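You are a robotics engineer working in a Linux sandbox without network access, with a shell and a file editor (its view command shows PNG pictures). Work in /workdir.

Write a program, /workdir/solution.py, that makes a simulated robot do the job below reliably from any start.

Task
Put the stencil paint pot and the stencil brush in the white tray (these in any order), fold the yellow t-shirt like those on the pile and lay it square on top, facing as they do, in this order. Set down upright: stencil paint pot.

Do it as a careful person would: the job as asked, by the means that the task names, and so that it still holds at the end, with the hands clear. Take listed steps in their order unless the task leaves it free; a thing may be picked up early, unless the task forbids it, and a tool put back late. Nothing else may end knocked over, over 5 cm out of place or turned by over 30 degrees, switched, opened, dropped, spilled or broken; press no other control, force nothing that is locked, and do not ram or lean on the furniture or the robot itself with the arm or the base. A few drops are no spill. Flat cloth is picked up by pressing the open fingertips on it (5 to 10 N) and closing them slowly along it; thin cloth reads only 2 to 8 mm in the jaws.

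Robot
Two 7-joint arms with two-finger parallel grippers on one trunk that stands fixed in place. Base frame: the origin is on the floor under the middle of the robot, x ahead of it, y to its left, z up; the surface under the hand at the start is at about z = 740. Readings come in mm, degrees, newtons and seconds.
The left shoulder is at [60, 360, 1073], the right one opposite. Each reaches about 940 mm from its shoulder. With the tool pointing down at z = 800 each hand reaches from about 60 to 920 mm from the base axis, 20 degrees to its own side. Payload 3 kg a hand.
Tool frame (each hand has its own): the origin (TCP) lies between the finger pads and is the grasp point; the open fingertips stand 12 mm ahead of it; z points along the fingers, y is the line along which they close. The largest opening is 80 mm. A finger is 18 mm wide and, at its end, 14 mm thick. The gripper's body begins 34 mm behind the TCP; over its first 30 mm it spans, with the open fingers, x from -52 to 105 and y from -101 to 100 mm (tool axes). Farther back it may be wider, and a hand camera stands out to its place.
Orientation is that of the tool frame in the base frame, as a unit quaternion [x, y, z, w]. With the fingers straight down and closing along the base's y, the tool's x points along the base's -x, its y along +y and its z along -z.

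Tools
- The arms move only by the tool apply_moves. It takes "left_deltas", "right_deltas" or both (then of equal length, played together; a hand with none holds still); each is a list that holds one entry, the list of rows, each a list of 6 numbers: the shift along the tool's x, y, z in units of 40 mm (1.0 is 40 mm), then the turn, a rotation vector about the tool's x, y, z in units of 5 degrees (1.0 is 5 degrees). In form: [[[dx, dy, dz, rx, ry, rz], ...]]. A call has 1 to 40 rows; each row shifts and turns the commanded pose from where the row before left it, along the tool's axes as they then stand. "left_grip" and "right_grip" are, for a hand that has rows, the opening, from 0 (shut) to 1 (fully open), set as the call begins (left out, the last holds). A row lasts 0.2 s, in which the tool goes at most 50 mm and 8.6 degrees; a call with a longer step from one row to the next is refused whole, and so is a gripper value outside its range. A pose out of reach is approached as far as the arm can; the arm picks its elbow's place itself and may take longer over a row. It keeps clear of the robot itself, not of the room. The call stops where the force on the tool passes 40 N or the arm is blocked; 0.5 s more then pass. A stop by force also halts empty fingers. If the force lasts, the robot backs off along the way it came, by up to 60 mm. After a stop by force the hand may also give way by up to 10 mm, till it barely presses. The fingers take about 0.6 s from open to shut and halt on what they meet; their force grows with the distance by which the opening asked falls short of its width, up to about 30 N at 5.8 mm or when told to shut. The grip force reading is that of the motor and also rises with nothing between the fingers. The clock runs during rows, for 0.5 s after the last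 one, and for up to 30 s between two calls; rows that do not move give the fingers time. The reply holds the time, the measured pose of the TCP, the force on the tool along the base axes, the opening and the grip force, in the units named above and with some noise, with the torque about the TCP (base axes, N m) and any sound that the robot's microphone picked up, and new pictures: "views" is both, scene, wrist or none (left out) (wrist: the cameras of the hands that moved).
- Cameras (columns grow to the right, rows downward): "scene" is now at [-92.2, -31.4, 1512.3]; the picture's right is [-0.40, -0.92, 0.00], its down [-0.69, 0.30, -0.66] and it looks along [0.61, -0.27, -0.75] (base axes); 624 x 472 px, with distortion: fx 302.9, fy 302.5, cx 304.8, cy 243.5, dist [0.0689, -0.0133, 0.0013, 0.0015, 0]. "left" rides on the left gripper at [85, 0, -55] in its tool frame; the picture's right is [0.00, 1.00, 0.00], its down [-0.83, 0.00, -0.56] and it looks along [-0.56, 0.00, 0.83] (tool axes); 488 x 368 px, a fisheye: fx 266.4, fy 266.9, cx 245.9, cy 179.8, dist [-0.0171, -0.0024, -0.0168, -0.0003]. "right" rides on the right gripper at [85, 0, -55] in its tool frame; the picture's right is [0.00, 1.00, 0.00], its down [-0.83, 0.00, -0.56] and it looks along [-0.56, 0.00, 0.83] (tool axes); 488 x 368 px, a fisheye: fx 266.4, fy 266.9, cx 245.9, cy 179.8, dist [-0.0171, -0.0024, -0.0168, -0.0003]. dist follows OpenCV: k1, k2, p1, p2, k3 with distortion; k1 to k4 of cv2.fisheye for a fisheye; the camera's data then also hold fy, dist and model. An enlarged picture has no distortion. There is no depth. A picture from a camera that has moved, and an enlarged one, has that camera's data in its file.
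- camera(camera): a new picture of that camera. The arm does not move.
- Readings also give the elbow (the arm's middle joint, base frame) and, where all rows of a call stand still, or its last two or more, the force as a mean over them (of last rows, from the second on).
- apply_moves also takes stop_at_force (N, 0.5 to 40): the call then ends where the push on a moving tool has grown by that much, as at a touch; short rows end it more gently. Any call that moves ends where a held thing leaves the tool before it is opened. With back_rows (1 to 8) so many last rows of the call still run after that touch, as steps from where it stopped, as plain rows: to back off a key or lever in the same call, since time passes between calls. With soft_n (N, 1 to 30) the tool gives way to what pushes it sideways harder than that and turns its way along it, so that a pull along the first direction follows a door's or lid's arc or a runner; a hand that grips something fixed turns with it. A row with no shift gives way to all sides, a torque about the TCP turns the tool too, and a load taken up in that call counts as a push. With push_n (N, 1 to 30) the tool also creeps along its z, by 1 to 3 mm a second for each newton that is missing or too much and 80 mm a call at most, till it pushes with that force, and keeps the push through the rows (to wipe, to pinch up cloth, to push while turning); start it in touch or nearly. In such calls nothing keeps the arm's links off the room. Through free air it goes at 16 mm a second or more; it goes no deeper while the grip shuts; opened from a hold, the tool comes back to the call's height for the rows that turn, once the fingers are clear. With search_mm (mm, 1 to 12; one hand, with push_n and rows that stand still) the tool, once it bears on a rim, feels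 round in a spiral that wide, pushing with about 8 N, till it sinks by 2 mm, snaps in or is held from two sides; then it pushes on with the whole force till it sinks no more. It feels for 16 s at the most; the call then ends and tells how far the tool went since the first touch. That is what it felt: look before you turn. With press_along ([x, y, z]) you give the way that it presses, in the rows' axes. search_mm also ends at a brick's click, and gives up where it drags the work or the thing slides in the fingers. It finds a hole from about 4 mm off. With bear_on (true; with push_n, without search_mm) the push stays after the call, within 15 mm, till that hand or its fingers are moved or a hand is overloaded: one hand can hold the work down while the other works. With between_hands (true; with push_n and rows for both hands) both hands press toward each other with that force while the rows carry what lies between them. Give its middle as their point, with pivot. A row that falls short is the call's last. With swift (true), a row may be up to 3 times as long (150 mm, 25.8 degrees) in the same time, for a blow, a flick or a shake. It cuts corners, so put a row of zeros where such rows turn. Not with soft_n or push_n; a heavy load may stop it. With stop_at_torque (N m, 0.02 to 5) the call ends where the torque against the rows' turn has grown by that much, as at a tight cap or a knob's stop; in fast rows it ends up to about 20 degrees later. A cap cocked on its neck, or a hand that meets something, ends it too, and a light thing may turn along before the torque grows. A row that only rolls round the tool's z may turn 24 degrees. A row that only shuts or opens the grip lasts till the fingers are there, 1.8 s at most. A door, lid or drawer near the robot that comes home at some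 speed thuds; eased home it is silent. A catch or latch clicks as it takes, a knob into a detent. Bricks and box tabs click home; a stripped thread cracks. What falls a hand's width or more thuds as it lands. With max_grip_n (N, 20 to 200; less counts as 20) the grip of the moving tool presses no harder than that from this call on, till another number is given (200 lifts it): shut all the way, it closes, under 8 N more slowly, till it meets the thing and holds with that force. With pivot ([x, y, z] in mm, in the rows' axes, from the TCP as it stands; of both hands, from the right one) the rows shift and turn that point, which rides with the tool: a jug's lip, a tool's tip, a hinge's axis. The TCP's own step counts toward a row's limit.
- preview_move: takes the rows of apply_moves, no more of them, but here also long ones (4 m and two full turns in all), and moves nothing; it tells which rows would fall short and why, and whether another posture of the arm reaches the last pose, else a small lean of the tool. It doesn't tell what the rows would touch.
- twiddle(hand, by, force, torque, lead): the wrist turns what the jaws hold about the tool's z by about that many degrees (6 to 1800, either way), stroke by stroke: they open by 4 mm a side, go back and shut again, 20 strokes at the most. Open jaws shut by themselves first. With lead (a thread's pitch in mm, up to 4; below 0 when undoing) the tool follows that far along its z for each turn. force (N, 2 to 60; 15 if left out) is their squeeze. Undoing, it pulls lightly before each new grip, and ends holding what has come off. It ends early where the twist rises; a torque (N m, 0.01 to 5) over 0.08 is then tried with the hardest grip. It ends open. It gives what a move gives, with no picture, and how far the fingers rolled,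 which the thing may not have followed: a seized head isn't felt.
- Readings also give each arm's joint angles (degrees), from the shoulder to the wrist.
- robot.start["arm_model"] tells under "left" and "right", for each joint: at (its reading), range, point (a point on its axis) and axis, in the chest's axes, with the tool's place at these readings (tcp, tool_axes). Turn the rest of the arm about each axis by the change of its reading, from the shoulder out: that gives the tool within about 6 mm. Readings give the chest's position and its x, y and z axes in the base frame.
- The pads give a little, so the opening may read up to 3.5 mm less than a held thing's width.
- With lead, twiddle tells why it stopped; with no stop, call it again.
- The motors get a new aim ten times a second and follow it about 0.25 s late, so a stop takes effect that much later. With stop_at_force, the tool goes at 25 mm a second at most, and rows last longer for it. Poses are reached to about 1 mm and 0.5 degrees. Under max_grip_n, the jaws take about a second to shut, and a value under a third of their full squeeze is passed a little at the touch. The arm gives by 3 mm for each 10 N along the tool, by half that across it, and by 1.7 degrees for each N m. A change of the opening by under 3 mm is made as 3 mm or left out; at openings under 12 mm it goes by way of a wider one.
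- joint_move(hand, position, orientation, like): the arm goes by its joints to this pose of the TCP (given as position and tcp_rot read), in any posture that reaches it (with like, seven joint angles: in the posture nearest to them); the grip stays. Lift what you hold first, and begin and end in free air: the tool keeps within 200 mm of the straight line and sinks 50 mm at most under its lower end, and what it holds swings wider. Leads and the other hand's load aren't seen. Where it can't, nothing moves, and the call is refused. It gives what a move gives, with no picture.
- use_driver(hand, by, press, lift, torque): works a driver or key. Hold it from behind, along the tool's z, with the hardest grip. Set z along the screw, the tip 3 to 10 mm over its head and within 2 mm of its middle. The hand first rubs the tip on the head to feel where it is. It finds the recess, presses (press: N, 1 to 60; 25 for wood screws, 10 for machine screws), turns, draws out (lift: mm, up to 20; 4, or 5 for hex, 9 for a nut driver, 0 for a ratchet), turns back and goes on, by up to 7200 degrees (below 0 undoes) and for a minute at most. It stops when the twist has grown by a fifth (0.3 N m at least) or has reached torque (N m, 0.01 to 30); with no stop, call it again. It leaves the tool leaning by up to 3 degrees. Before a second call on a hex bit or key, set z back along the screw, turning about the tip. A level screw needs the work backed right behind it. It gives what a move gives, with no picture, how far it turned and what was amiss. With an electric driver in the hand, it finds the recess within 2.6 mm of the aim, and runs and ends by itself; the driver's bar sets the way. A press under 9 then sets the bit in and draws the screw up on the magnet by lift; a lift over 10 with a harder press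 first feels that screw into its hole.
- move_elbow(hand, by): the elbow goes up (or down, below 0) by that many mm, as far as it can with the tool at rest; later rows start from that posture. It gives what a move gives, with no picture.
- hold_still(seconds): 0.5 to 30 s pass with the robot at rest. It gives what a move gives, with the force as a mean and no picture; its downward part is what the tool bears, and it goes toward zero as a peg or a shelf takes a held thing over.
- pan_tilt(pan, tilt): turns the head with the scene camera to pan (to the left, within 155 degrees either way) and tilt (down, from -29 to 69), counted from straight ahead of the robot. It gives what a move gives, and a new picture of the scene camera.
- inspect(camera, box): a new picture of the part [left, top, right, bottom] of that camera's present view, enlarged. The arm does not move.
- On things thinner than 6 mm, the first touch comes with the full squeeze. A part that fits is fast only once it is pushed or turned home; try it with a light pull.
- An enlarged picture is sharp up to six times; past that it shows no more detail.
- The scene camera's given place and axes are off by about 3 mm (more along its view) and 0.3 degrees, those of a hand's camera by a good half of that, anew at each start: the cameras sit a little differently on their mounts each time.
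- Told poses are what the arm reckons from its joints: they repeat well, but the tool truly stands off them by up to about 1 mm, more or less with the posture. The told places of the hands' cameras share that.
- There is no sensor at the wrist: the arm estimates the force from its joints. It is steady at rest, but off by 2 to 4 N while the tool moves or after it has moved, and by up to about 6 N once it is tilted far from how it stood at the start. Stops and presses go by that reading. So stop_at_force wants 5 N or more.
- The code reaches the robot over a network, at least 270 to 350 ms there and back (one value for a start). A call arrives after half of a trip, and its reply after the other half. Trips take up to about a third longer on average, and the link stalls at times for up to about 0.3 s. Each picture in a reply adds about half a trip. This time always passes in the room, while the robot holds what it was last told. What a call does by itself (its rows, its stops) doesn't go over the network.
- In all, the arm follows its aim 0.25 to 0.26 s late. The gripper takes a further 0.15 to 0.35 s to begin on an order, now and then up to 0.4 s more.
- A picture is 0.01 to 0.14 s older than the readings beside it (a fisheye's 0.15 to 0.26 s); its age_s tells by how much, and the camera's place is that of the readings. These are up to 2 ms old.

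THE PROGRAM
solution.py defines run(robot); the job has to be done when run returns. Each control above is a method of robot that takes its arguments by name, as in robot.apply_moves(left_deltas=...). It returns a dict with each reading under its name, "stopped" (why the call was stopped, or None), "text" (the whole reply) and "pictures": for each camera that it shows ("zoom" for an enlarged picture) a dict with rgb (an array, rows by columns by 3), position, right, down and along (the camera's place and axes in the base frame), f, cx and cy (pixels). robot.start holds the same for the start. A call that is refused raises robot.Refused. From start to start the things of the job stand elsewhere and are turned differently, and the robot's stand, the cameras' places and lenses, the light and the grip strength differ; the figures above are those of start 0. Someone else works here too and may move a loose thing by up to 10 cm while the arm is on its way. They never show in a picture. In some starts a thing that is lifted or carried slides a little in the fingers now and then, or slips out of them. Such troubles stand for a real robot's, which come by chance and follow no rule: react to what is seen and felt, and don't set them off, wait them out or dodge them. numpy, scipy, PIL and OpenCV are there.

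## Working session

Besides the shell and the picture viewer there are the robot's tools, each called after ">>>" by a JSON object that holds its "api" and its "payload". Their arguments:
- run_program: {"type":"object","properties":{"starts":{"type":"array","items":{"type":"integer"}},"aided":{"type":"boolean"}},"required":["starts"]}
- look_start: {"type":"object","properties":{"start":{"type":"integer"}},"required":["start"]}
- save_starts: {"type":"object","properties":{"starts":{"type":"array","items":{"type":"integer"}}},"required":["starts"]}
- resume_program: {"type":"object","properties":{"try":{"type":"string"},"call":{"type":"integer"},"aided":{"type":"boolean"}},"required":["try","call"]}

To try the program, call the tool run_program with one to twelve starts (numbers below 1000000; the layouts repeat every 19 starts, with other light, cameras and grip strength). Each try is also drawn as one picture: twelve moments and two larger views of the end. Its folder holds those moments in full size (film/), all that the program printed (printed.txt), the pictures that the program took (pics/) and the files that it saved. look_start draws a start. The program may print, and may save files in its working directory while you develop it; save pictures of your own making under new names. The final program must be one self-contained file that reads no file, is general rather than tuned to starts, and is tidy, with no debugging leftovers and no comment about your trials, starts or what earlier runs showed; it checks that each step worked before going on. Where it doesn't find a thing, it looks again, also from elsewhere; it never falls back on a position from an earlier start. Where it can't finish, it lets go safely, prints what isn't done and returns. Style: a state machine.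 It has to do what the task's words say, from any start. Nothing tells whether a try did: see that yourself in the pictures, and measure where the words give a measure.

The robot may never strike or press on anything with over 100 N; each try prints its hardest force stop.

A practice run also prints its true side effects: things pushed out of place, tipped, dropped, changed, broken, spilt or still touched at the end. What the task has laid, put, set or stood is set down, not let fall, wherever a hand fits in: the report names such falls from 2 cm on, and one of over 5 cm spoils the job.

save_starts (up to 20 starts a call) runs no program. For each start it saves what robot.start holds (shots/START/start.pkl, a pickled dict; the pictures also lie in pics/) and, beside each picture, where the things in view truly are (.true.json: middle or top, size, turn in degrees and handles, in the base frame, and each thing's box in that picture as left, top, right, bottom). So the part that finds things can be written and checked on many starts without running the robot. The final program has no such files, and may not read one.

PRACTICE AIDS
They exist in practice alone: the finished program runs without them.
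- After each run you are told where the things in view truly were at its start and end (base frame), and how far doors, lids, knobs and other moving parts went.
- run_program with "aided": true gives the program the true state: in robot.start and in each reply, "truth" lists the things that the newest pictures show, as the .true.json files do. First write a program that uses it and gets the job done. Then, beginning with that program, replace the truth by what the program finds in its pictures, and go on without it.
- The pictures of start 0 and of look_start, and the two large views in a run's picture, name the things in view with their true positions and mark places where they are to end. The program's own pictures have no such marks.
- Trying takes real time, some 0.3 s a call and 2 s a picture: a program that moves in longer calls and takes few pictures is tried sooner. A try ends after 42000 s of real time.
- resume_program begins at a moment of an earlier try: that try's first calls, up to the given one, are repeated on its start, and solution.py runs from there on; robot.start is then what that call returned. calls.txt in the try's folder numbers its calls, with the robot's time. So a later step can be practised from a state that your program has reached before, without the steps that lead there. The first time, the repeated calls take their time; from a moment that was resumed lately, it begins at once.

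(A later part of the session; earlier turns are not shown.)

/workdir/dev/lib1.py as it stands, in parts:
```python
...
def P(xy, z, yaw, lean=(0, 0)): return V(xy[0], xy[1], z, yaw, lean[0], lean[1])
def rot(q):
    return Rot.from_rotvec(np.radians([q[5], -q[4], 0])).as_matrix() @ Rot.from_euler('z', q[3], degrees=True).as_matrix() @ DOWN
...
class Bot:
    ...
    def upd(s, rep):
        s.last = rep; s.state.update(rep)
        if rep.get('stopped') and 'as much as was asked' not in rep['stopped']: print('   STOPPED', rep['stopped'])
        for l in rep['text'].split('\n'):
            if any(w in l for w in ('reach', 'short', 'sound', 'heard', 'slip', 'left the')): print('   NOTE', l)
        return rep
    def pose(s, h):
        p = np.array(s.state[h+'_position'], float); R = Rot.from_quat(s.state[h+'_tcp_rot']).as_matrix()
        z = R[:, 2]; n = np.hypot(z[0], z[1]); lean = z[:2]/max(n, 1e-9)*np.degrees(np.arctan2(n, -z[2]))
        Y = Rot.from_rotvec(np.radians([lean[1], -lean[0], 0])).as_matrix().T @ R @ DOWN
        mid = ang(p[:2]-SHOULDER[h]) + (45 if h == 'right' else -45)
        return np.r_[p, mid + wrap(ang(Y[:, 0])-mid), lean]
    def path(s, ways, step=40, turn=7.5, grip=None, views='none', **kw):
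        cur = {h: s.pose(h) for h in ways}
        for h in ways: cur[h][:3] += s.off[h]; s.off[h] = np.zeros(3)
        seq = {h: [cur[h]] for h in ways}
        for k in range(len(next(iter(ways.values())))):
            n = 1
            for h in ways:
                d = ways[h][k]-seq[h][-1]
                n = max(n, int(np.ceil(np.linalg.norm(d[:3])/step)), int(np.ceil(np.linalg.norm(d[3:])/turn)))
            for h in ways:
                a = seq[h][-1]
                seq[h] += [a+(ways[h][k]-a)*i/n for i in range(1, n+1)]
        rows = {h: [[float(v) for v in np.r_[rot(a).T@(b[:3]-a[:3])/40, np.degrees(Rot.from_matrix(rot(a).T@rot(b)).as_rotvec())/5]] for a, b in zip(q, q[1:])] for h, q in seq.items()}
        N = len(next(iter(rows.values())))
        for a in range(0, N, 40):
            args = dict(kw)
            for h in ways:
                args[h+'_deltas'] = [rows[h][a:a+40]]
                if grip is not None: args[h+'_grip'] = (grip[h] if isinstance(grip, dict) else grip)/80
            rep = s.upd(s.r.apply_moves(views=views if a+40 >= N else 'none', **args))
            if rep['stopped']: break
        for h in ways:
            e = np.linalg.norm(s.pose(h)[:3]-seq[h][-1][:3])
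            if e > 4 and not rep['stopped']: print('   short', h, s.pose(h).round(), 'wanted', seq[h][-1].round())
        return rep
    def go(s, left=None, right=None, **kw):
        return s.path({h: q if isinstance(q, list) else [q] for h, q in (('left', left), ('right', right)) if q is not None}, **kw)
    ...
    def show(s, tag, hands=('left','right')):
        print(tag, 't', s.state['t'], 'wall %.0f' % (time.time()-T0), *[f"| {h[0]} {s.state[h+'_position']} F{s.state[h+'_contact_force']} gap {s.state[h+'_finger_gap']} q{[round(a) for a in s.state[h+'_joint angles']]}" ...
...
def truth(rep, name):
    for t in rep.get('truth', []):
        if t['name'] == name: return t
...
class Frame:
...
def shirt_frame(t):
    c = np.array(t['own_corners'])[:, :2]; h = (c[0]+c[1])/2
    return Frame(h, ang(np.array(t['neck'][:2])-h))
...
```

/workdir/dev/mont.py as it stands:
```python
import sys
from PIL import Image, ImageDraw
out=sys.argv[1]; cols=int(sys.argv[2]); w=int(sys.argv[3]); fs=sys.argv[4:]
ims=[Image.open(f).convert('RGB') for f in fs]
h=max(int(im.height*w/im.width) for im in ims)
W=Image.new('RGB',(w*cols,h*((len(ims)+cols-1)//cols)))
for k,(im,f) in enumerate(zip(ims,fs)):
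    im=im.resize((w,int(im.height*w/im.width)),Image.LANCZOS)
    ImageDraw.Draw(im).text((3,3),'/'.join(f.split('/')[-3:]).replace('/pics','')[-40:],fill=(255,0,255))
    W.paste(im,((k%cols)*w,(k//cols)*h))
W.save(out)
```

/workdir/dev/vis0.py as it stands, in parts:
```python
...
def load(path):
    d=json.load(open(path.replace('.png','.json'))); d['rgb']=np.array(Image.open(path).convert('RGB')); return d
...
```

View /workdir/start0/pics/000_scene.png

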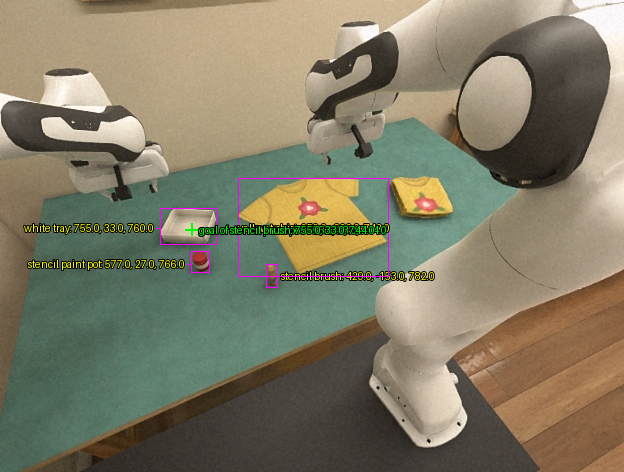

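```bash
cd /workdir; cat shots/0/pics/000_scene.true.json; echo; cat runs/005_start18/printed.txt; python3 dev/mont.py /tmp/m.png 3 600 runs/005_start18/pics/024_scene.png runs/005_start18/pics/025_scene.png runs/005_start18/pics/027_scene.png runs/005_start18/pics/028_zoom.png runs/007_start19/pics/004_right.png runs/007_start22/pics/003_right.png
```

```text
{"time_s": 0.0, "things": [{"name": "stencil paint pot", "centre": [577.0, 27.0, 766.0], "size": [42.0, 42.0, 52.0], "yaw": 112.0, "tilt": 0, "foot_top_z": [740.0, 792.0], "box": [191, 251, 209, 272]}, {"name": "white tray inside", "top": [755.0, 33.0, 744.0], "size": [136.0, 116.0], "yaw": -117.0}, {"name": "stencil brush", "centre": [429.0, -153.0, 782.0], "size": [27.0, 27.0, 84.0], "yaw": -145.0, "tilt": 0, "foot_top_z": [740.0, 824.0], "box": [266, 264, 277, 287]}, {"name": "yellow t-shirt", "centre": [659.0, -396.0, 742.0], "corners": [[423.0, -236.0, 742.0], [432.0, -569.0, 742.0], [781.0, -645.0, 743.0], [767.0, -140.0, 743.0]], "top_z": 748.0, "own_corners": [[423.0, -236.0, 742.0], [432.0, -569.0, 742.0], [781.0, -645.0, 743.0], [767.0, -140.0, 743.0]], "lies_open": 1.0, "neck": [862.0, -390.0, 742.0], "box": [238, 178, 388, 276]}, {"name": "white tray", "centre": [755.0, 33.0, 760.0], "size": [150.0, 130.0, 40.0], "yaw": -117.0, "tilt": 0, "foot_top_z": [740.0, 780.0], "box": [160, 208, 216, 244]}]}
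   shirt {'centre': [689.0, -230.0, 742.0], 'top_z': 748.0, 'own_corners': [[460.0, -61.0, 742.0], [456.0, -394.0, 742.0], [801.0, -483.0, 743.0], [807.0, 21.0, 743.0]], 'lies_open': 1.0, 'neck': [892.0, -232.0, 742.0]}
grip stencil brush t 4.5 wall 12 | l [494.0, 78.1, 807.6] F[0.6, 1.1, 0.5] gap 23.1
grip stencil paint pot t 16.6 wall 47 | l [571.1, 301.2, 782.8] F[0.8, -0.6, 0.2] gap 41.9
tidied t 22.8 wall 62 | l [766.0, 170.0, 930.6] F[1.0, -0.1, 0.0] gap 54.9 | r [626.8, -219.5, 975.2] F[2.3, -0.3, -0.2] gap 80.1
pressed t 27.8 wall 126 | l [350.4, 200.5, 948.8] F[0.1, 1.2, -0.6] gap 54.9 | r [482.6, -227.9, 754.4] F[-3.4, 0.1, 9.1] gap 80.1
slid t 30.4 wall 210 | l [350.6, 200.5, 948.7] F[-0.1, 0.8, -0.6] gap 54.9 | r [326.0, -258.8, 754.7] F[3.0, 1.7, 5.2] gap 80.1
   NOTE right hand out of reach, approached as far as the arm can: row 2 (row 2: joint 4 at its end (1 is at the shoulder); short by 25.0 mm and 0.0 degrees)
   short left [344. 187. 984.  -4.   0.   0.] wanted [300. 100. 950. -30.   0.   0.]
   short right [ 331. -261.  803.   -1.   -0.    0.] wanted [ 480. -300. 1050.    0.    0.    0.]
look t 32.5 wall 233 | l [344.0, 186.8, 984.2] F[0.6, 0.9, 0.6] gap 44.7 | r [331.2, -260.8, 802.6] F[0.7, 0.7, -2.2] gap 44.7
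   shirt {'centre': [535.0, -249.0, 743.0], 'top_z': 772.0, 'own_corners': [[300.0, -93.0, 742.0], [309.0, -425.0, 742.0], [686.0, -415.0, 755.0], [646.0, -3.0, 743.0]], 'lies_open': 0.98, 'neck': [736.0, -253.0, 742.0]}
down t 39.3 wall 251 | l [321.6, -164.2, 757.3] F[-0.7, 1.6, 0.4] gap 44.7 | r [706.5, -159.7, 757.6] F[1.0, 1.1, -1.8] gap 44.7
pressed t 40.7 wall 288 | l [321.7, -164.3, 754.8] F[-1.8, 1.7, 7.0] gap 44.7 | r [706.9, -159.9, 754.5] F[0.3, -0.7, 7.0] gap 44.5
pinched t 44.1 wall 379 | l [322.2, -164.1, 754.8] F[0.9, 0.7, 6.1] gap 4.2 | r [706.9, -159.5, 754.5] F[1.6, 0.4, 7.0] gap 3.6
   shirt {'centre': [531.0, -266.0, 803.0], 'top_z': 902.0, 'own_corners': [[305.0, -190.0, 853.0], [292.0, -350.0, 742.0], [662.0, -414.0, 755.0], [647.0, -243.0, 750.0]], 'lies_open': 0.5, 'neck': [732.0, -270.0, 814.0]}
lifting t 46.5 wall 444 | l [324.7, -190.0, 899.1] F[2.4, -0.1, 0.1] gap 3.9 | r [704.1, -251.2, 897.5] F[0.0, -0.4, -1.3] gap 3.6
   shirt {'centre': [662.0, -66.0, 998.0], 'top_z': 1124.0, 'own_corners': [[613.0, 162.0, 1065.0], [601.0, 153.0, 867.0], [681.0, -178.0, 783.0], [719.0, -173.0, 972.0]], 'lies_open': 0.12, 'neck': [713.0, -259.0, 1034.0]}
hanging t 52.4 wall 588 | l [610.0, 140.3, 1118.7] F[0.2, -0.2, 0.3] gap 3.9 | r [708.5, -230.3, 1120.3] F[-0.2, 0.5, -1.0] gap 3.6
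   shirt {'centre': [442.0, -124.0, 746.0], 'top_z': 769.0, 'own_corners': [[324.0, 85.0, 756.0], [504.0, 129.0, 742.0], [661.0, -177.0, 742.0], [511.0, -229.0, 749.0]], 'lies_open': 0.73, 'neck': [466.0, -323.0, 742.0]}
laid t 58.8 wall 734 | l [288.2, 55.2, 766.2] F[1.2, 1.3, 1.5] gap 3.9 | r [389.0, -315.3, 764.9] F[1.2, 0.6, -1.2] gap 3.6
   NOTE right hand out of reach, approached as far as the arm can: row 5 (row 5: joint 5, 6 at its end (1 is at the shoulder); short by 30.0 mm and 2.0 degrees)
   short left [323.  66. 934. -75.   4.   1.] wanted [ 348.   71. 1000.  -75.    0.    0.]
   short right [ 413. -311.  906.  105.    5.    2.] wanted [ 448. -300. 1000.  105.    0.    0.]
   shirt {'centre': [442.0, -124.0, 745.0], 'top_z': 767.0, 'own_corners': [[330.0, 86.0, 756.0], [504.0, 129.0, 742.0], [661.0, -177.0, 742.0], [511.0, -228.0, 749.0]], 'lies_open': 0.75, 'neck': [466.0, -323.0, 742.0]}
free t 64.1 wall 832 | l [323.4, 65.9, 933.5] F[1.3, -0.1, -0.1] gap 25.0 | r [413.4, -310.6, 906.0] F[-0.2, 0.7, -0.6] gap 24.7
```

View /tmp/m.png

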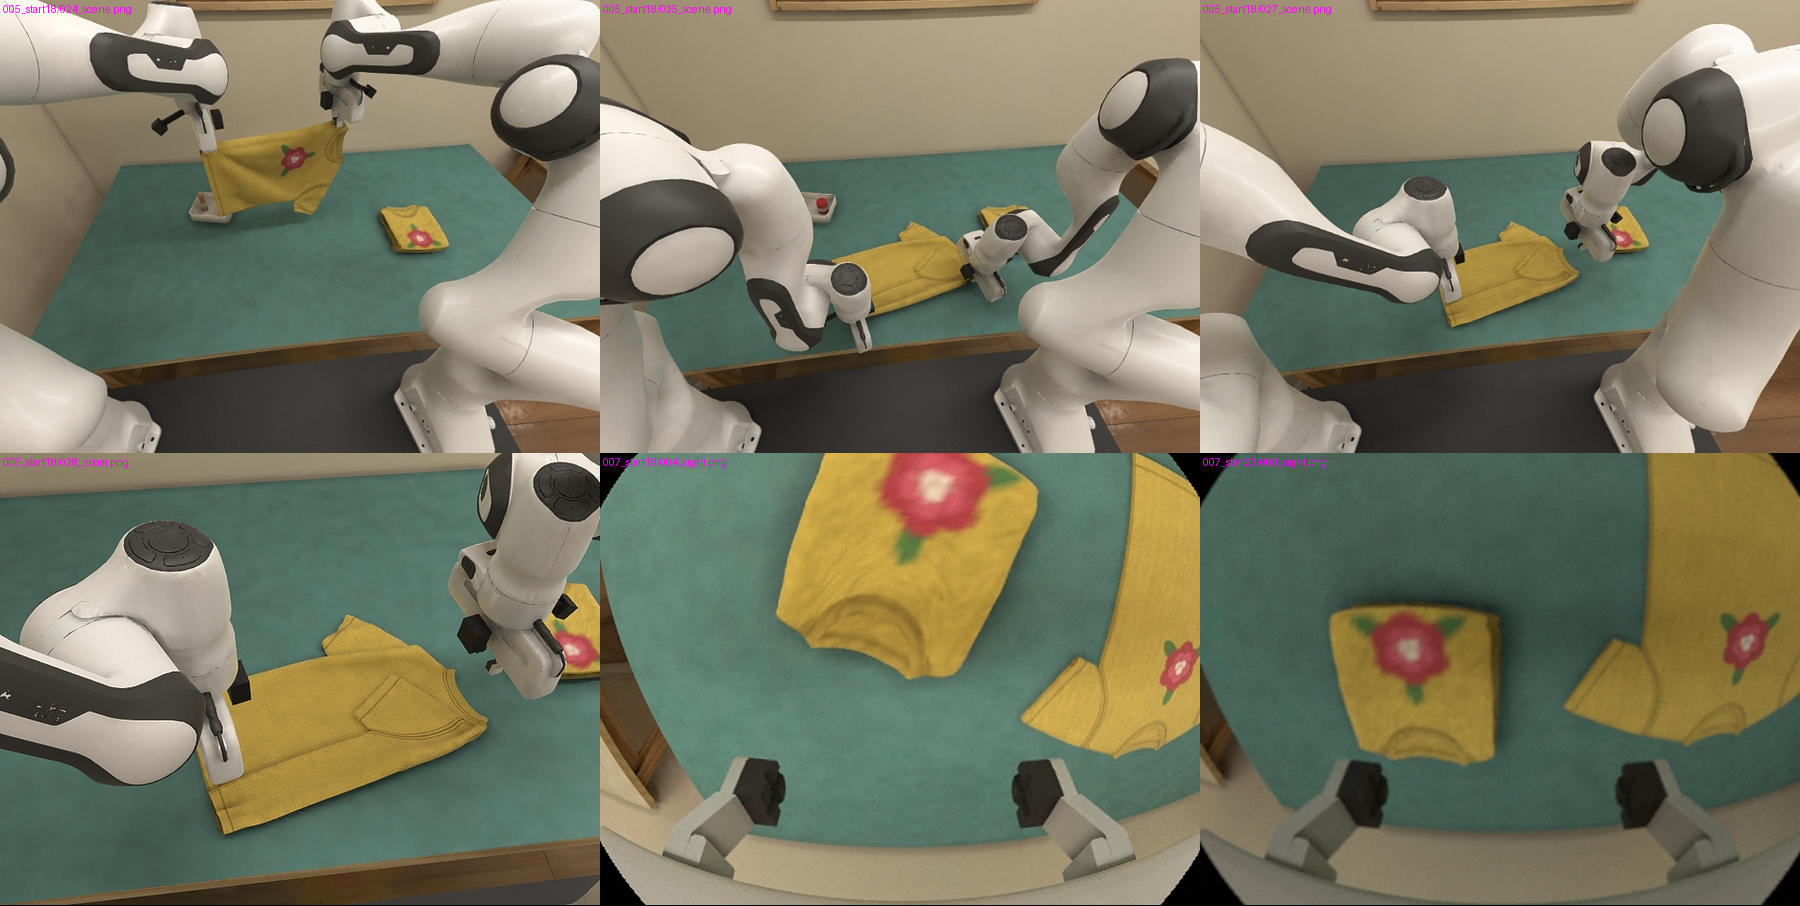

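```bash
cd /workdir; cat tab.py; cat > dev/lay.py <<'E'
import json,glob,numpy as np
L={}
for s in range(19):
    T={}
    fs=glob.glob(f'/workdir/shots/{s}/pics/*.true.json')
    for f in fs:
        for t in json.load(open(f))['things']:
            k=t['name']+(str(int(t['centre'][2]>760)) if 'folded' in t['name'] else ''); T[k]=t
    for f in glob.glob(f'/workdir/runs/007_start{s+19}/truth_pile.json'):
        for k,t in json.load(open(f)).items(): T.setdefault(k,t)
    L[s]=T
if __name__=='__main__':
  for s,T in L.items():
    g=lambda k:(T[k]['centre'][:2],T[k].get('yaw')) if k in T else None
    sh=T.get('yellow t-shirt'); c=np.array(sh['own_corners'])[:,:2]; h=(c[0]+c[1])/2; d=np.array(sh['neck'][:2])-h
    print(s,'tray',g('white tray'),'pile',g('folded yellow t-shirt1'),'hem',h,round(np.degrees(np.arctan2(d[1],d[0]))),'pot',g('stencil paint pot') and g('stencil paint pot')[0],'brush',g('stencil brush') and g('stencil brush')[0])
E
python3 dev/lay.py; python3 - <<'E'
import pickle
d=pickle.load(open('/workdir/shots/0/start.pkl','rb'))
print(d['arm_model']['right']); print(d.keys()); print(d['text'][:3000])
E
```

```text
import json,glob,numpy as np,pickle
for i in range(19):
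    T={}
    for c in ['scene','right','left']:
        for t in json.load(open(f'shots/{i}/pics/000_{c}.true.json'))['things']:
            k=t['name']+(str(int(t['centre'][2]>760)) if 'folded' in t['name'] else '')
            T[k]=t
    s=T['yellow t-shirt']; c=np.array(s['corners'])[:,:2]; n=np.array(s['neck'][:2]); h=(c[0]+c[1])/2
    d=n-h
    print(i,'hem',h,'neck',n,'len %.0f ang %.0f'%(np.linalg.norm(d),np.degrees(np.arctan2(d[1],d[0]))),'w %.0f span %.0f'%(np.linalg.norm(c[0]-c[1]),np.linalg.norm(c[2]-c[3])))
    for k,t in T.items():
        if k!='yellow t-shirt' and 'inside' not in k: print('     ',k,t['centre'],t['size'],t['yaw'],t['tilt'],t['foot_top_z'])
0 tray ([755.0, 33.0], -117.0) pile ([572.0, -803.0], -112.0) hem [ 427.5 -402.5] 2 pot [577.0, 27.0] brush [429.0, -153.0]
1 tray ([764.0, 139.0], -107.0) pile ([541.0, -590.0], -115.0) hem [ 446. -293.] 13 pot [467.0, 76.0] brush [599.0, 117.0]
2 tray ([802.0, 236.0], -57.0) pile ([610.0, -667.0], -104.0) hem [ 507.5 -257. ] 15 pot [426.0, 58.0] brush [573.0, 248.0]
3 tray ([819.0, 114.0], -71.0) pile ([781.0, -737.0], -92.0) hem [ 448.  -341.5] 6 pot [471.0, 50.0] brush [609.0, 90.0]
4 tray ([805.0, 196.0], -98.0) pile ([690.0, -726.0], -63.0) hem [ 425.5 -246.5] 0 pot [642.0, 60.0] brush [578.0, 274.0]
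5 tray ([725.0, 159.0], -73.0) pile ([624.0, -537.0], -100.0) hem [ 559.5 -252.5] 9 pot [559.0, 22.0] brush [583.0, 368.0]
6 tray ([731.0, 85.0], -172.0) pile ([729.0, -769.0], -103.0) hem [ 456.5 -327. ] 4 pot [473.0, 173.0] brush [592.0, 1.0]
7 tray ([799.0, 147.0], 121.0) pile ([524.0, -647.0], -83.0) hem [ 396. -268.] 6 pot [657.0, 348.0] brush [608.0, 134.0]
8 tray ([739.0, 60.0], -83.0) pile ([616.0, -688.0], -95.0) hem [ 512.  -334.5] 3 pot [432.0, -70.0] brush [530.0, 245.0]
9 tray ([711.0, 219.0], -81.0) pile ([693.0, -669.0], -56.0) hem [ 417.5 -185. ] 1 pot [481.0, 235.0] brush [418.0, 282.0]
10 tray ([725.0, 143.0], -78.0) pile ([554.0, -647.0], -58.0) hem [ 439.5 -313. ] 12 pot [502.0, 141.0] brush [563.0, 131.0]
11 tray ([767.0, 199.0], -112.0) pile ([625.0, -636.0], -76.0) hem [ 468. -261.] 10 pot [639.0, 10.0] brush [508.0, 240.0]
12 tray ([719.0, 193.0], -69.0) pile None hem [ 517. -308.] 5 pot [455.0, 145.0] brush [702.0, 20.0]
13 tray ([683.0, 113.0], -79.0) pile None hem [ 449.5 -299.5] 2 pot [520.0, 81.0] brush [620.0, 295.0]
14 tray ([681.0, 295.0], -145.0) pile None hem [ 443.5 -312. ] 9 pot [637.0, -23.0] brush [486.0, -1.0]
15 tray ([826.0, 153.0], -79.0) pile None hem [ 499.5 -237. ] -7 pot [534.0, 64.0] brush [494.0, 182.0]
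16 tray ([646.0, 127.0], -155.0) pile None hem [ 522.5 -403. ] 5 pot [534.0, -41.0] brush [706.0, -57.0]
17 tray ([744.0, 296.0], 160.0) pile None hem [ 451.  -285.5] 6 pot [592.0, 118.0] brush [514.0, 212.0]
18 tray ([774.0, 205.0], -103.0) pile ([583.0, -522.0], -91.0) hem [ 458.  -227.5] -1 pot [571.0, 301.0] brush [494.0, 78.0]
{'at': [-5.83, -13.99, -0.25, 135.32, -0.1, 58.68, -6.08], 'range': [[-164.0, 164.0], [-99.0, 99.0], [-164.0, 164.0], [6.0, 174.0], [-164.0, 164.0], [-33.0, 179.0], [-209.0, 119.0]], 'point': [[60.0, -360.0, 0.0], [60.0, -360.0, 0.0], [-16.0, -352.2, 306.6], [63.6, -360.7, 326.6], [432.4, -399.8, 197.4], [432.4, -399.8, 197.4], [519.9, -409.1, 90.4]], 'axis': [[0.0, 0.0, 1.0], [0.1015, 0.9948, 0.0], [-0.2406, 0.0245, 0.9703], [0.1057, 0.9944, 0.001], [0.8495, -0.0897, -0.5199], [0.1047, 0.9945, -0.0005], [-0.0002, -0.0005, -1.0]], 'slides': [False, False, False, False, False, False, False], 'tcp': [519.9, -409.1, -9.6], 'tool_axes': [[-1.0, -0.0011, 0.0002], [-0.0011, 1.0, -0.0005], [-0.0002, -0.0005, -1.0]]}
dict_keys(['stopped', 'text', 't', 'left_position', 'left_tcp_rot', 'left_contact_force', 'left_ft_torque', 'left_finger_gap', 'left_gripper_force', 'left_joint angles', 'left_elbow', 'right_position', 'right_tcp_rot', 'right_contact_force', 'right_ft_torque', 'right_finger_gap', 'right_gripper_force', 'right_joint angles', 'right_elbow', 'chest position', 'chest axes', 'head pan, tilt', 'pictures', 'arm_model'])
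t: 0.0
left_position: [668.5, 123.7, 999.7]
left_tcp_rot: [0.0, 1.0, 0.0, 0.0]
left_contact_force: [0.0, 0.0, 0.0]
left_ft_torque: [0.0, 0.0, 0.0]
left_finger_gap: 79.9
left_gripper_force: 0.1
left_joint angles: [16.8, 21.8, 5.1, 99.6, -2.2, 58.7, 22.6]
left_elbow: [243.0, 296.9, 1336.1]
right_position: [520.0, -409.2, 1063.4]
right_tcp_rot: [-0.001, 1.0, 0.0, 0.0]
right_contact_force: [0.0, 0.0, 0.0]
right_ft_torque: [0.0, 0.0, 0.0]
right_finger_gap: 79.9
right_gripper_force: 0.0
right_joint angles: [-5.8, -14.0, -0.2, 135.3, -0.1, 58.7, -6.1]
right_elbow: [63.8, -361.1, 1399.9]
chest position: [-0.1, 0.0, 1073.0]
chest axes: [[1.0, 0.0, 0.0], [0.0, 1.0, 0.0], [0.0, 0.0, 1.0]]
head pan, tilt: [-23.6, 48.4]
```

```bash
cd /workdir; cat > dev/e5.py <<'E'
import os
def rows_between(seq):
    return [[float(v) for v in np.r_[rot(a).T@(b[:3]-a[:3])/40, np.degrees(Rot.from_matrix(rot(a).T@rot(b)).as_rotvec())/5]] for a, b in zip(seq, seq[1:])]
def run(robot):
    b = Bot(robot); log = open('log.txt', 'w'); print(os.getcwd())
    F = shirt_frame(truth(robot.start, 'yellow t-shirt'))
    var = {428: 0, 427: 0, 446: 1, 508: 2, 507: 2, 448: 3}.get(int(round(F.o[0])), 4)
    def two(G, u, z, w, ll=0, lr=0):
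        return dict(left=P(G(u, w), z, G.a-90, -ll*G.V), right=P(G(u, -w), z, G.a+90, lr*G.V))
    if var < 3:
        G = [Frame((420, 130), -65), Frame((400, 40), -45), Frame((400, 0), -20)][var]
        b.go(left=P((450, 250), 1000, G.a-90), right=P((500, -350), 1000, G.a+90))
        for u in (0, 160, 320):
            w = two(G, u, 860, 125)
            b.go(**w); b.show(f'u{u}')
            for ll, lr in ((0, 0), (10, 0), (20, 0), (0, 10), (10, 10)):
                ws = [two(G, u, 756, 125, ll, lr)] + [two(G, u, 756, x, ll, lr) for x in range(110, 39, -5)]
                rep = robot.preview_move(**{h+'_deltas': [rows_between([b.pose(h)]+[x[h] for x in ws])] for h in w})
                print(u, ll, lr, rep['text'], file=log, flush=True)
    else:
        b.go(left=P((450, 350), 1000, 0), right=P((520, -330), 900, 45)); b.show('a', ['right'])
        rep = b.upd(robot.move_elbow(hand='right', by=-60)); b.show('elbow', ['right']); print(rep['right_elbow'])
        for xy in ((450, -330), (400, -330), (370, -330), (330, -130), (300, -150), (450, -200), (700, -300), (400, -330), (520, -330)):
            b.go(right=P(xy, 850, 45)); b.show('', ['right']); print(b.state['right_elbow'])
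E
cat dev/lib1.py dev/e5.py > solution.py
```

```text
(no output)
```

>>> {"api": "run_program", "payload": {"starts": [0,1,2,3], "aided": true}}

```text
start 0: the program ran to its end; ended at 19 s after 19 calls; force stops 0; side effects: none; picture: runs/008_start0/film.png
truly, at the start (base frame, mm): stencil paint pot middle [577.0, 27.0, 766.0], turned 112.0 degrees; white tray inside top [755.0, 33.0, 744.0], turned -117.0 degrees; stencil brush middle [429.0, -153.0, 782.0], turned -145.0 degrees; yellow t-shirt middle [659.0, -396.0, 742.0], its own corners (two of the hem, then the upper outer ends) [[423.0, -236.0, 742.0], [432.0, -569.0, 742.0], [781.0, -645.0, 743.0], [767.0, -140.0, 743.0]], the middle of its top edge [862.0, -390.0, 742.0], 100% lying open; white tray middle [755.0, 33.0, 760.0], turned -117.0 degrees
truly, at the end (base frame, mm): stencil paint pot middle [577.0, 27.0, 766.0], turned 112.0 degrees; white tray inside top [755.0, 33.0, 744.0], turned -117.0 degrees; stencil brush middle [429.0, -153.0, 782.0], turned -145.0 degrees; yellow t-shirt middle [659.0, -396.0, 742.0], its own corners (two of the hem, then the upper outer ends) [[423.0, -236.0, 742.0], [432.0, -569.0, 742.0], [781.0, -645.0, 743.0], [767.0, -140.0, 743.0]], the middle of its top edge [862.0, -390.0, 742.0], 100% lying open; white tray middle [755.0, 33.0, 760.0], turned -117.0 degrees
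/workdir/runs/008_start0
u0 t 8.5 wall 24 | l [533.6, 182.7, 860.3] F[-2.9, 0.4, 1.0] gap 79.9 q[15, 14, 6, 136, -3, 30, -132] | r [305.3, 77.4, 859.9] F[-0.4, -0.9, 1.2] gap 79.9 q[30, 16, 30, 137, -15, 30, 46]
u160 t 13.1 wall 37 | l [601.0, 37.9, 860.3] F[0.2, 2.3, 1.0] gap 79.9 q[23, 30, 8, 109, -6, 41, -120] | r [374.7, -67.7, 859.9] F[-1.1, -0.6, 1.0] gap 79.9 q[15, 5, 27, 151, -6, 24, 22]
u320 t 16.8 wall 49 | l [669.5, -106.7, 859.8] F[-1.6, 0.9, 1.5] gap 79.9 q[32, 56, 9, 65, -9, 61, -114] | r [441.5, -213.7, 859.9] F[-1.4, 0.1, 1.1] gap 79.9 q[3, 2, 17, 155, -1, 23, -3]

start 1: the program ran to its end; ended at 16 s after 19 calls; force stops 0; side effects: none; picture: runs/008_start1/film.png
truly, at the start (base frame, mm): stencil paint pot middle [467.0, 76.0, 766.0], turned 13.0 degrees; white tray inside top [764.0, 139.0, 744.0], turned -107.0 degrees; stencil brush middle [599.0, 117.0, 782.0], turned 178.0 degrees; yellow t-shirt middle [671.0, -240.0, 742.0], its own corners (two of the hem, then the upper outer ends) [[408.0, -131.0, 742.0], [484.0, -455.0, 742.0], [840.0, -460.0, 743.0], [725.0, 32.0, 743.0]], the middle of its top edge [869.0, -194.0, 742.0], 100% lying open; white tray middle [764.0, 139.0, 760.0], turned -107.0 degrees; folded yellow t-shirt middle [541.0, -590.0, 771.0], turned -115.0 degrees; folded yellow t-shirt middle [550.0, -585.0, 750.0], turned -118.0 degrees
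truly, at the end (base frame, mm): stencil paint pot middle [467.0, 76.0, 766.0], turned 13.0 degrees; white tray inside top [764.0, 139.0, 744.0], turned -107.0 degrees; stencil brush middle [599.0, 117.0, 782.0], turned 178.0 degrees; yellow t-shirt middle [671.0, -240.0, 742.0], its own corners (two of the hem, then the upper outer ends) [[408.0, -131.0, 742.0], [484.0, -455.0, 742.0], [840.0, -460.0, 743.0], [725.0, 32.0, 743.0]], the middle of its top edge [869.0, -194.0, 742.0], 100% lying open; white tray middle [764.0, 139.0, 760.0], turned -107.0 degrees; folded yellow t-shirt middle [541.0, -590.0, 771.0], turned -115.0 degrees; folded yellow t-shirt middle [550.0, -585.0, 750.0], turned -118.0 degrees
/workdir/runs/008_start1
u0 t 7.1 wall 12 | l [488.3, 127.7, 860.6] F[2.3, -2.5, -2.0] gap 80.0 q[23, 12, 6, 140, -2, 28, -105] | r [309.2, -49.4, 859.1] F[-0.4, 0.5, -0.8] gap 80.0 q[26, 1, 25, 156, -1, 24, 7]
u160 t 10.5 wall 24 | l [601.5, 15.5, 859.9] F[2.5, 0.8, -3.3] gap 80.0 q[27, 32, 6, 106, -5, 42, -99] | r [425.8, -161.2, 858.9] F[-2.6, 1.6, 0.0] gap 80.0 q[14, 3, 14, 154, -1, 23, -16]
u320 t 14.2 wall 38 | l [714.3, -97.5, 859.9] F[-0.2, 0.4, -2.9] gap 80.0 q[32, 66, 6, 45, -6, 69, -98] | r [538.3, -274.8, 860.6] F[-0.6, 3.1, -1.1] gap 80.0 q[3, 12, 6, 140, -3, 28, -33]

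start 2: the program ran to its end; ended at 16 s after 19 calls; force stops 0; side effects: none; picture: runs/008_start2/film.png
truly, at the start (base frame, mm): stencil paint pot middle [426.0, 58.0, 766.0], turned -70.0 degrees; white tray inside top [802.0, 236.0, 744.0], turned -57.0 degrees; stencil brush middle [573.0, 248.0, 782.0], turned -64.0 degrees; yellow t-shirt middle [731.0, -197.0, 742.0], its own corners (two of the hem, then the upper outer ends) [[465.0, -96.0, 742.0], [550.0, -418.0, 742.0], [906.0, -412.0, 743.0], [777.0, 76.0, 743.0]], the middle of its top edge [927.0, -146.0, 742.0], 100% lying open; white tray middle [802.0, 236.0, 760.0], turned -57.0 degrees
truly, at the end (base frame, mm): stencil paint pot middle [426.0, 58.0, 766.0], turned -70.0 degrees; white tray inside top [802.0, 236.0, 744.0], turned -57.0 degrees; stencil brush middle [573.0, 248.0, 782.0], turned -64.0 degrees; yellow t-shirt middle [731.0, -197.0, 742.0], its own corners (two of the hem, then the upper outer ends) [[465.0, -96.0, 742.0], [550.0, -418.0, 742.0], [906.0, -412.0, 743.0], [777.0, 76.0, 743.0]], the middle of its top edge [927.0, -146.0, 742.0], 100% lying open; white tray middle [802.0, 236.0, 760.0], turned -57.0 degrees
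/workdir/runs/008_start2
u0 t 6.3 wall 12 | l [442.8, 117.8, 859.8] F[1.0, -0.8, 0.4] gap 79.9 q[24, 8, 8, 146, -2, 26, -76] | r [357.5, -117.8, 859.2] F[0.9, 0.7, 0.6] gap 79.9 q[18, -2, 22, 159, 1, 22, -31]
u160 t 9.7 wall 21 | l [593.6, 63.4, 860.6] F[-0.2, 0.1, -1.4] gap 79.9 q[23, 28, 6, 114, -5, 39, -78] | r [508.4, -172.8, 859.9] F[0.1, -0.2, 1.0] gap 79.9 q[9, 12, 13, 140, -5, 29, -44]
u320 t 13.7 wall 32 | l [743.2, 8.7, 860.5] F[1.7, -0.4, 1.0] gap 79.9 q[23, 55, 6, 65, -5, 60, -80] | r [657.3, -225.8, 860.2] F[1.8, -0.7, 2.3] gap 79.9 q[4, 28, 9, 114, -7, 39, -53]

start 3: the program ran to its end; ended at 21 s after 11 calls; force stops 0; side effects: none; picture: runs/008_start3/film.png
truly, at the start (base frame, mm): stencil paint pot middle [471.0, 50.0, 766.0], turned -8.0 degrees; white tray inside top [819.0, 114.0, 744.0], turned -71.0 degrees; stencil brush middle [609.0, 90.0, 782.0], turned -15.0 degrees; yellow t-shirt middle [678.0, -316.0, 742.0], its own corners (two of the hem, then the upper outer ends) [[430.0, -176.0, 742.0], [466.0, -507.0, 742.0], [820.0, -554.0, 743.0], [764.0, -53.0, 743.0]], the middle of its top edge [880.0, -294.0, 742.0], 100% lying open; white tray middle [819.0, 114.0, 760.0], turned -71.0 degrees
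truly, at the end (base frame, mm): stencil paint pot middle [471.0, 50.0, 766.0], turned -8.0 degrees; white tray inside top [819.0, 114.0, 744.0], turned -71.0 degrees; stencil brush middle [609.0, 90.0, 782.0], turned -15.0 degrees; yellow t-shirt middle [678.0, -316.0, 742.0], its own corners (two of the hem, then the upper outer ends) [[430.0, -176.0, 742.0], [466.0, -507.0, 742.0], [820.0, -554.0, 743.0], [764.0, -53.0, 743.0]], the middle of its top edge [880.0, -294.0, 742.0], 100% lying open
/workdir/runs/008_start3
a t 2.1 wall 5 | r [519.6, -330.7, 899.8] F[0.1, -0.4, 0.6] gap 80.0 q[4, 2, 0, 145, 0, 33, -41]
elbow t 5.3 wall 11 | r [519.6, -330.3, 900.0] F[0.0, -0.9, -0.4] gap 80.0 q[-83, 35, 84, 141, -51, 48, -5]
[163.9, -538.0, 1326.0]
 t 6.8 wall 14 | r [449.7, -329.8, 849.3] F[0.6, -0.5, 0.2] gap 80.0 q[-87, 32, 82, 153, -59, 38, 0]
[150.1, -535.9, 1332.8]
 t 8.1 wall 17 | r [400.5, -330.1, 850.0] F[1.4, 0.4, 0.8] gap 80.0 q[-100, 31, 91, 162, -62, 36, 2]
[112.0, -533.1, 1345.2]
 t 9.5 wall 20 | r [370.4, -330.2, 850.2] F[1.5, -1.6, 0.0] gap 80.0 q[-114, 23, 105, 168, -53, 28, -3]
[90.9, -485.9, 1373.0]
 t 11.6 wall 24 | r [329.2, -129.4, 850.7] F[1.0, -1.4, 0.7] gap 80.0 q[-72, 10, 107, 163, -25, 21, 13]
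[143.9, -364.1, 1389.1]
 t 12.6 wall 27 | r [300.1, -150.5, 850.0] F[1.2, -1.0, -0.7] gap 80.0 q[-86, 15, 116, 169, -39, 22, 22]
[137.1, -401.0, 1388.0]
 t 14.4 wall 31 | r [449.6, -199.9, 849.2] F[0.2, -0.7, -0.3] gap 80.0 q[-44, 13, 62, 151, -26, 26, -4]
[188.1, -383.1, 1373.1]
 t 16.6 wall 36 | r [700.1, -302.2, 850.0] F[0.7, 0.1, -0.1] gap 80.0 q[-33, 43, 42, 104, -38, 49, -17]
[307.9, -454.0, 1264.0]
 t 19.5 wall 45 | r [399.9, -327.8, 847.3] F[0.4, -0.5, 0.2] gap 80.0 q[-52, -9, 64, 166, 25, 19, -57]
[110.0, -304.0, 1391.0]
 t 21.2 wall 47 | r [520.0, -331.0, 850.0] F[0.1, 0.0, 0.1] gap 80.0 q[-53, 18, 53, 144, -30, 29, -20]
[199.0, -435.1, 1358.9]
```

```bash
cd /workdir; head -c 1500 runs/008_start0/log.txt; echo; for s in 0 1 2; do echo == $s; cut -c1-260 runs/008_start$s/log.txt | head -50; done | head -120
```

```text
0 0 0 every row is in reach
0 10 0 every row is in reach
0 20 0 every row is in reach
0 0 10 every row is in reach
0 10 10 every row is in reach
160 0 0 every row is in reach
160 10 0 every row is in reach
160 20 0 every row is in reach
160 0 10 every row is in reach
160 10 10 every row is in reach
320 0 0 right hand would fall short: row 15 (row 15: the arm would meet the other arm; short by 3.0 mm and 0.0 degrees; another posture of the arm reaches the last pose)
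320 10 0 every row is in reach
320 20 0 left hand would fall short: row 1 (row 1: the arm is stretched; short by 6.0 mm and 1.0 degrees; another posture of the arm reaches the last pose)
320 0 10 every row is in reach
320 10 10 every row is in reach

== 0
0 0 0 every row is in reach
0 10 0 every row is in reach
0 20 0 every row is in reach
0 0 10 every row is in reach
0 10 10 every row is in reach
160 0 0 every row is in reach
160 10 0 every row is in reach
160 20 0 every row is in reach
160 0 10 every row is in reach
160 10 10 every row is in reach
320 0 0 right hand would fall short: row 15 (row 15: the arm would meet the other arm; short by 3.0 mm and 0.0 degrees; another posture of the arm reaches the last pose)
320 10 0 every row is in reach
320 20 0 left hand would fall short: row 1 (row 1: the arm is stretched; short by 6.0 mm and 1.0 degrees; another posture of the arm reaches the last pose)
320 0 10 every row is in reach
320 10 10 every row is in reach
== 1
0 0 0 every row is in reach
0 10 0 every row is in reach
0 20 0 every row is in reach
0 0 10 every row is in reach
0 10 10 every row is in reach
160 0 0 left hand would fall short: row 15 (row 15: the arm would meet the other arm; short by 3.0 mm and 0.0 degrees; another posture of the arm reaches the last pose)
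160 10 0 every row is in reach
160 20 0 every row is in reach
160 0 10 every row is in reach
160 10 10 every row is in reach
320 0 0 every row is in reach
320 10 0 left hand would fall short: row 1, 2, 3, 4, 12 (row 1: the arm is stretched; short by 24.0 mm and 2.0 degrees; another posture of the arm reaches the last pose)
320 20 0 left hand would fall short: row 1, 2, 3, 4, 5, 6, 7, 8, 9, 10, 11, 12 (row 1: the arm is stretched; short by 52.0 mm and 10.0 degrees; another posture of the arm reaches the last pose)
320 0 10 every row is in reach
320 10 10 left hand would fall short: row 1, 2, 3 (row 1: the arm is stretched; short by 24.0 mm and 2.0 degrees; another posture of the arm reaches the last pose)
== 2
0 0 0 every row is in reach
0 10 0 every row is in reach
0 20 0 every row is in reach
0 0 10 every row is in reach
0 10 10 every row is in reach
160 0 0 every row is in reach
160 10 0 every row is in reach
160 20 0 every row is in reach
160 0 10 every row is in reach
160 10 10 every row is in reach
320 0 0 every row is in reach
320 10 0 every row is in reach
320 20 0 every row is in reach
320 0 10 every row is in reach
320 10 10 every row is in reach
```

```bash
cd /workdir; cat > dev/e5.py <<'E'
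import os
def run(robot):
    b = Bot(robot); log = open('log.txt', 'w')
    var = int(os.getcwd().split('start')[-1])
    def two(G, u, z, w, ll=0, lr=0):
        return dict(left=P(G(u, w), z, G.a-90, -ll*G.V), right=P(G(u, -w), z, G.a+90, lr*G.V))
    G = [Frame((420, 130), -65), Frame((400, 40), -45), Frame((400, 0), -20)][var]
    b.go(left=P((450, 250), 1000, G.a-90), right=P((500, -350), 1000, G.a+90))
    for u in (0, 160, 300):
        for ll, lr in ((0, 0), (10, 0), (8, 8)):
            b.go(**two(G, u, 850, 110, ll, lr))
            rep = b.go(**two(G, u, 850, 50, ll, lr), step=5)
            print(u, ll, lr, np.linalg.norm(b.pose('left')[:2]-b.pose('right')[:2]).round(), rep['stopped'], [l for l in rep['text'].split('\n') if 'short' in l], file=log, flush=True)
            b.go(**two(G, u, 850, 110, ll, lr))
E
sed -i 's/if e > 4 and not rep/if False and not rep/; s/if any(w in l for w in/if False and any(w in l for w in/' /dev/null; (sed 's/if e > 4 and not rep/if False and not rep/; s/if any(w in l for w in/if False and any(w in l for w in/' dev/lib1.py; cat dev/e5.py) > solution.py
```

```text
sed: couldn't edit /dev/null: not a regular file
```

>>> {"api": "run_program", "payload": {"starts": [0,1,2]}}

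```text
start 0: the program ran to its end; ended at 69 s after 28 calls; force stops 0; side effects: none; picture: runs/009_start0/film.png
truly, at the start (base frame, mm): stencil paint pot middle [577.0, 27.0, 766.0], turned 112.0 degrees; white tray inside top [755.0, 33.0, 744.0], turned -117.0 degrees; stencil brush middle [429.0, -153.0, 782.0], turned -145.0 degrees; yellow t-shirt middle [659.0, -396.0, 742.0], its own corners (two of the hem, then the upper outer ends) [[423.0, -236.0, 742.0], [432.0, -569.0, 742.0], [781.0, -645.0, 743.0], [767.0, -140.0, 743.0]], the middle of its top edge [862.0, -390.0, 742.0], 100% lying open; white tray middle [755.0, 33.0, 760.0], turned -117.0 degrees
truly, at the end (base frame, mm): stencil paint pot middle [577.0, 27.0, 766.0], turned 112.0 degrees; white tray inside top [755.0, 33.0, 744.0], turned -117.0 degrees; stencil brush middle [429.0, -153.0, 782.0], turned -145.0 degrees; yellow t-shirt middle [659.0, -396.0, 742.0], its own corners (two of the hem, then the upper outer ends) [[423.0, -236.0, 742.0], [432.0, -569.0, 742.0], [781.0, -645.0, 743.0], [767.0, -140.0, 743.0]], the middle of its top edge [862.0, -390.0, 742.0], 100% lying open; white tray middle [755.0, 33.0, 760.0], turned -117.0 degrees

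start 1: the program ran to its end; ended at 65 s after 28 calls; force stops 0; side effects: none; picture: runs/009_start1/film.png
truly, at the start (base frame, mm): stencil paint pot middle [467.0, 76.0, 766.0], turned 13.0 degrees; white tray inside top [764.0, 139.0, 744.0], turned -107.0 degrees; stencil brush middle [599.0, 117.0, 782.0], turned 178.0 degrees; yellow t-shirt middle [671.0, -240.0, 742.0], its own corners (two of the hem, then the upper outer ends) [[408.0, -131.0, 742.0], [484.0, -455.0, 742.0], [840.0, -460.0, 743.0], [725.0, 32.0, 743.0]], the middle of its top edge [869.0, -194.0, 742.0], 100% lying open; white tray middle [764.0, 139.0, 760.0], turned -107.0 degrees; folded yellow t-shirt middle [541.0, -590.0, 771.0], turned -115.0 degrees; folded yellow t-shirt middle [550.0, -585.0, 750.0], turned -118.0 degrees
truly, at the end (base frame, mm): stencil paint pot middle [467.0, 76.0, 766.0], turned 13.0 degrees; white tray inside top [764.0, 139.0, 744.0], turned -107.0 degrees; stencil brush middle [599.0, 117.0, 782.0], turned 178.0 degrees; yellow t-shirt middle [671.0, -240.0, 742.0], its own corners (two of the hem, then the upper outer ends) [[408.0, -131.0, 742.0], [484.0, -455.0, 742.0], [840.0, -460.0, 743.0], [725.0, 32.0, 743.0]], the middle of its top edge [869.0, -194.0, 742.0], 100% lying open; white tray middle [764.0, 139.0, 760.0], turned -107.0 degrees; folded yellow t-shirt middle [541.0, -590.0, 771.0], turned -115.0 degrees; folded yellow t-shirt middle [550.0, -585.0, 750.0], turned -118.0 degrees

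start 2: the program ran to its end; ended at 63 s after 28 calls; force stops 0; side effects: none; picture: runs/009_start2/film.png
truly, at the start (base frame, mm): stencil paint pot middle [426.0, 58.0, 766.0], turned -70.0 degrees; white tray inside top [802.0, 236.0, 744.0], turned -57.0 degrees; stencil brush middle [573.0, 248.0, 782.0], turned -64.0 degrees; yellow t-shirt middle [731.0, -197.0, 742.0], its own corners (two of the hem, then the upper outer ends) [[465.0, -96.0, 742.0], [550.0, -418.0, 742.0], [906.0, -412.0, 743.0], [777.0, 76.0, 743.0]], the middle of its top edge [927.0, -146.0, 742.0], 100% lying open; white tray middle [802.0, 236.0, 760.0], turned -57.0 degrees
truly, at the end (base frame, mm): stencil paint pot middle [426.0, 58.0, 766.0], turned -70.0 degrees; white tray inside top [802.0, 236.0, 744.0], turned -57.0 degrees; stencil brush middle [573.0, 248.0, 782.0], turned -64.0 degrees; yellow t-shirt middle [731.0, -197.0, 742.0], its own corners (two of the hem, then the upper outer ends) [[465.0, -96.0, 742.0], [550.0, -418.0, 742.0], [906.0, -412.0, 743.0], [777.0, 76.0, 743.0]], the middle of its top edge [927.0, -146.0, 742.0], 100% lying open; white tray middle [802.0, 236.0, 760.0], turned -57.0 degrees
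```

```bash
cd /workdir; for s in 0 1 2; do echo == $s; cut -c1-250 runs/009_start$s/log.txt; done
```

```text
== 0
0 0 0 104.0 None []
0 10 0 100.0 None []
0 8 8 100.0 None []
160 0 0 104.0 None []
160 10 0 100.0 None []
160 8 8 100.0 None []
300 0 0 104.0 None []
300 10 0 100.0 None []
300 8 8 101.0 None []
== 1
0 0 0 104.0 None []
0 10 0 100.0 None []
0 8 8 102.0 None []
160 0 0 103.0 None []
160 10 0 100.0 None []
160 8 8 101.0 None []
300 0 0 103.0 None []
300 10 0 100.0 None []
300 8 8 100.0 None []
== 2
0 0 0 104.0 None []
0 10 0 100.0 None []
0 8 8 100.0 None []
160 0 0 104.0 None []
160 10 0 100.0 None []
160 8 8 101.0 None []
300 0 0 104.0 None []
300 10 0 101.0 None []
300 8 8 100.0 None []
```

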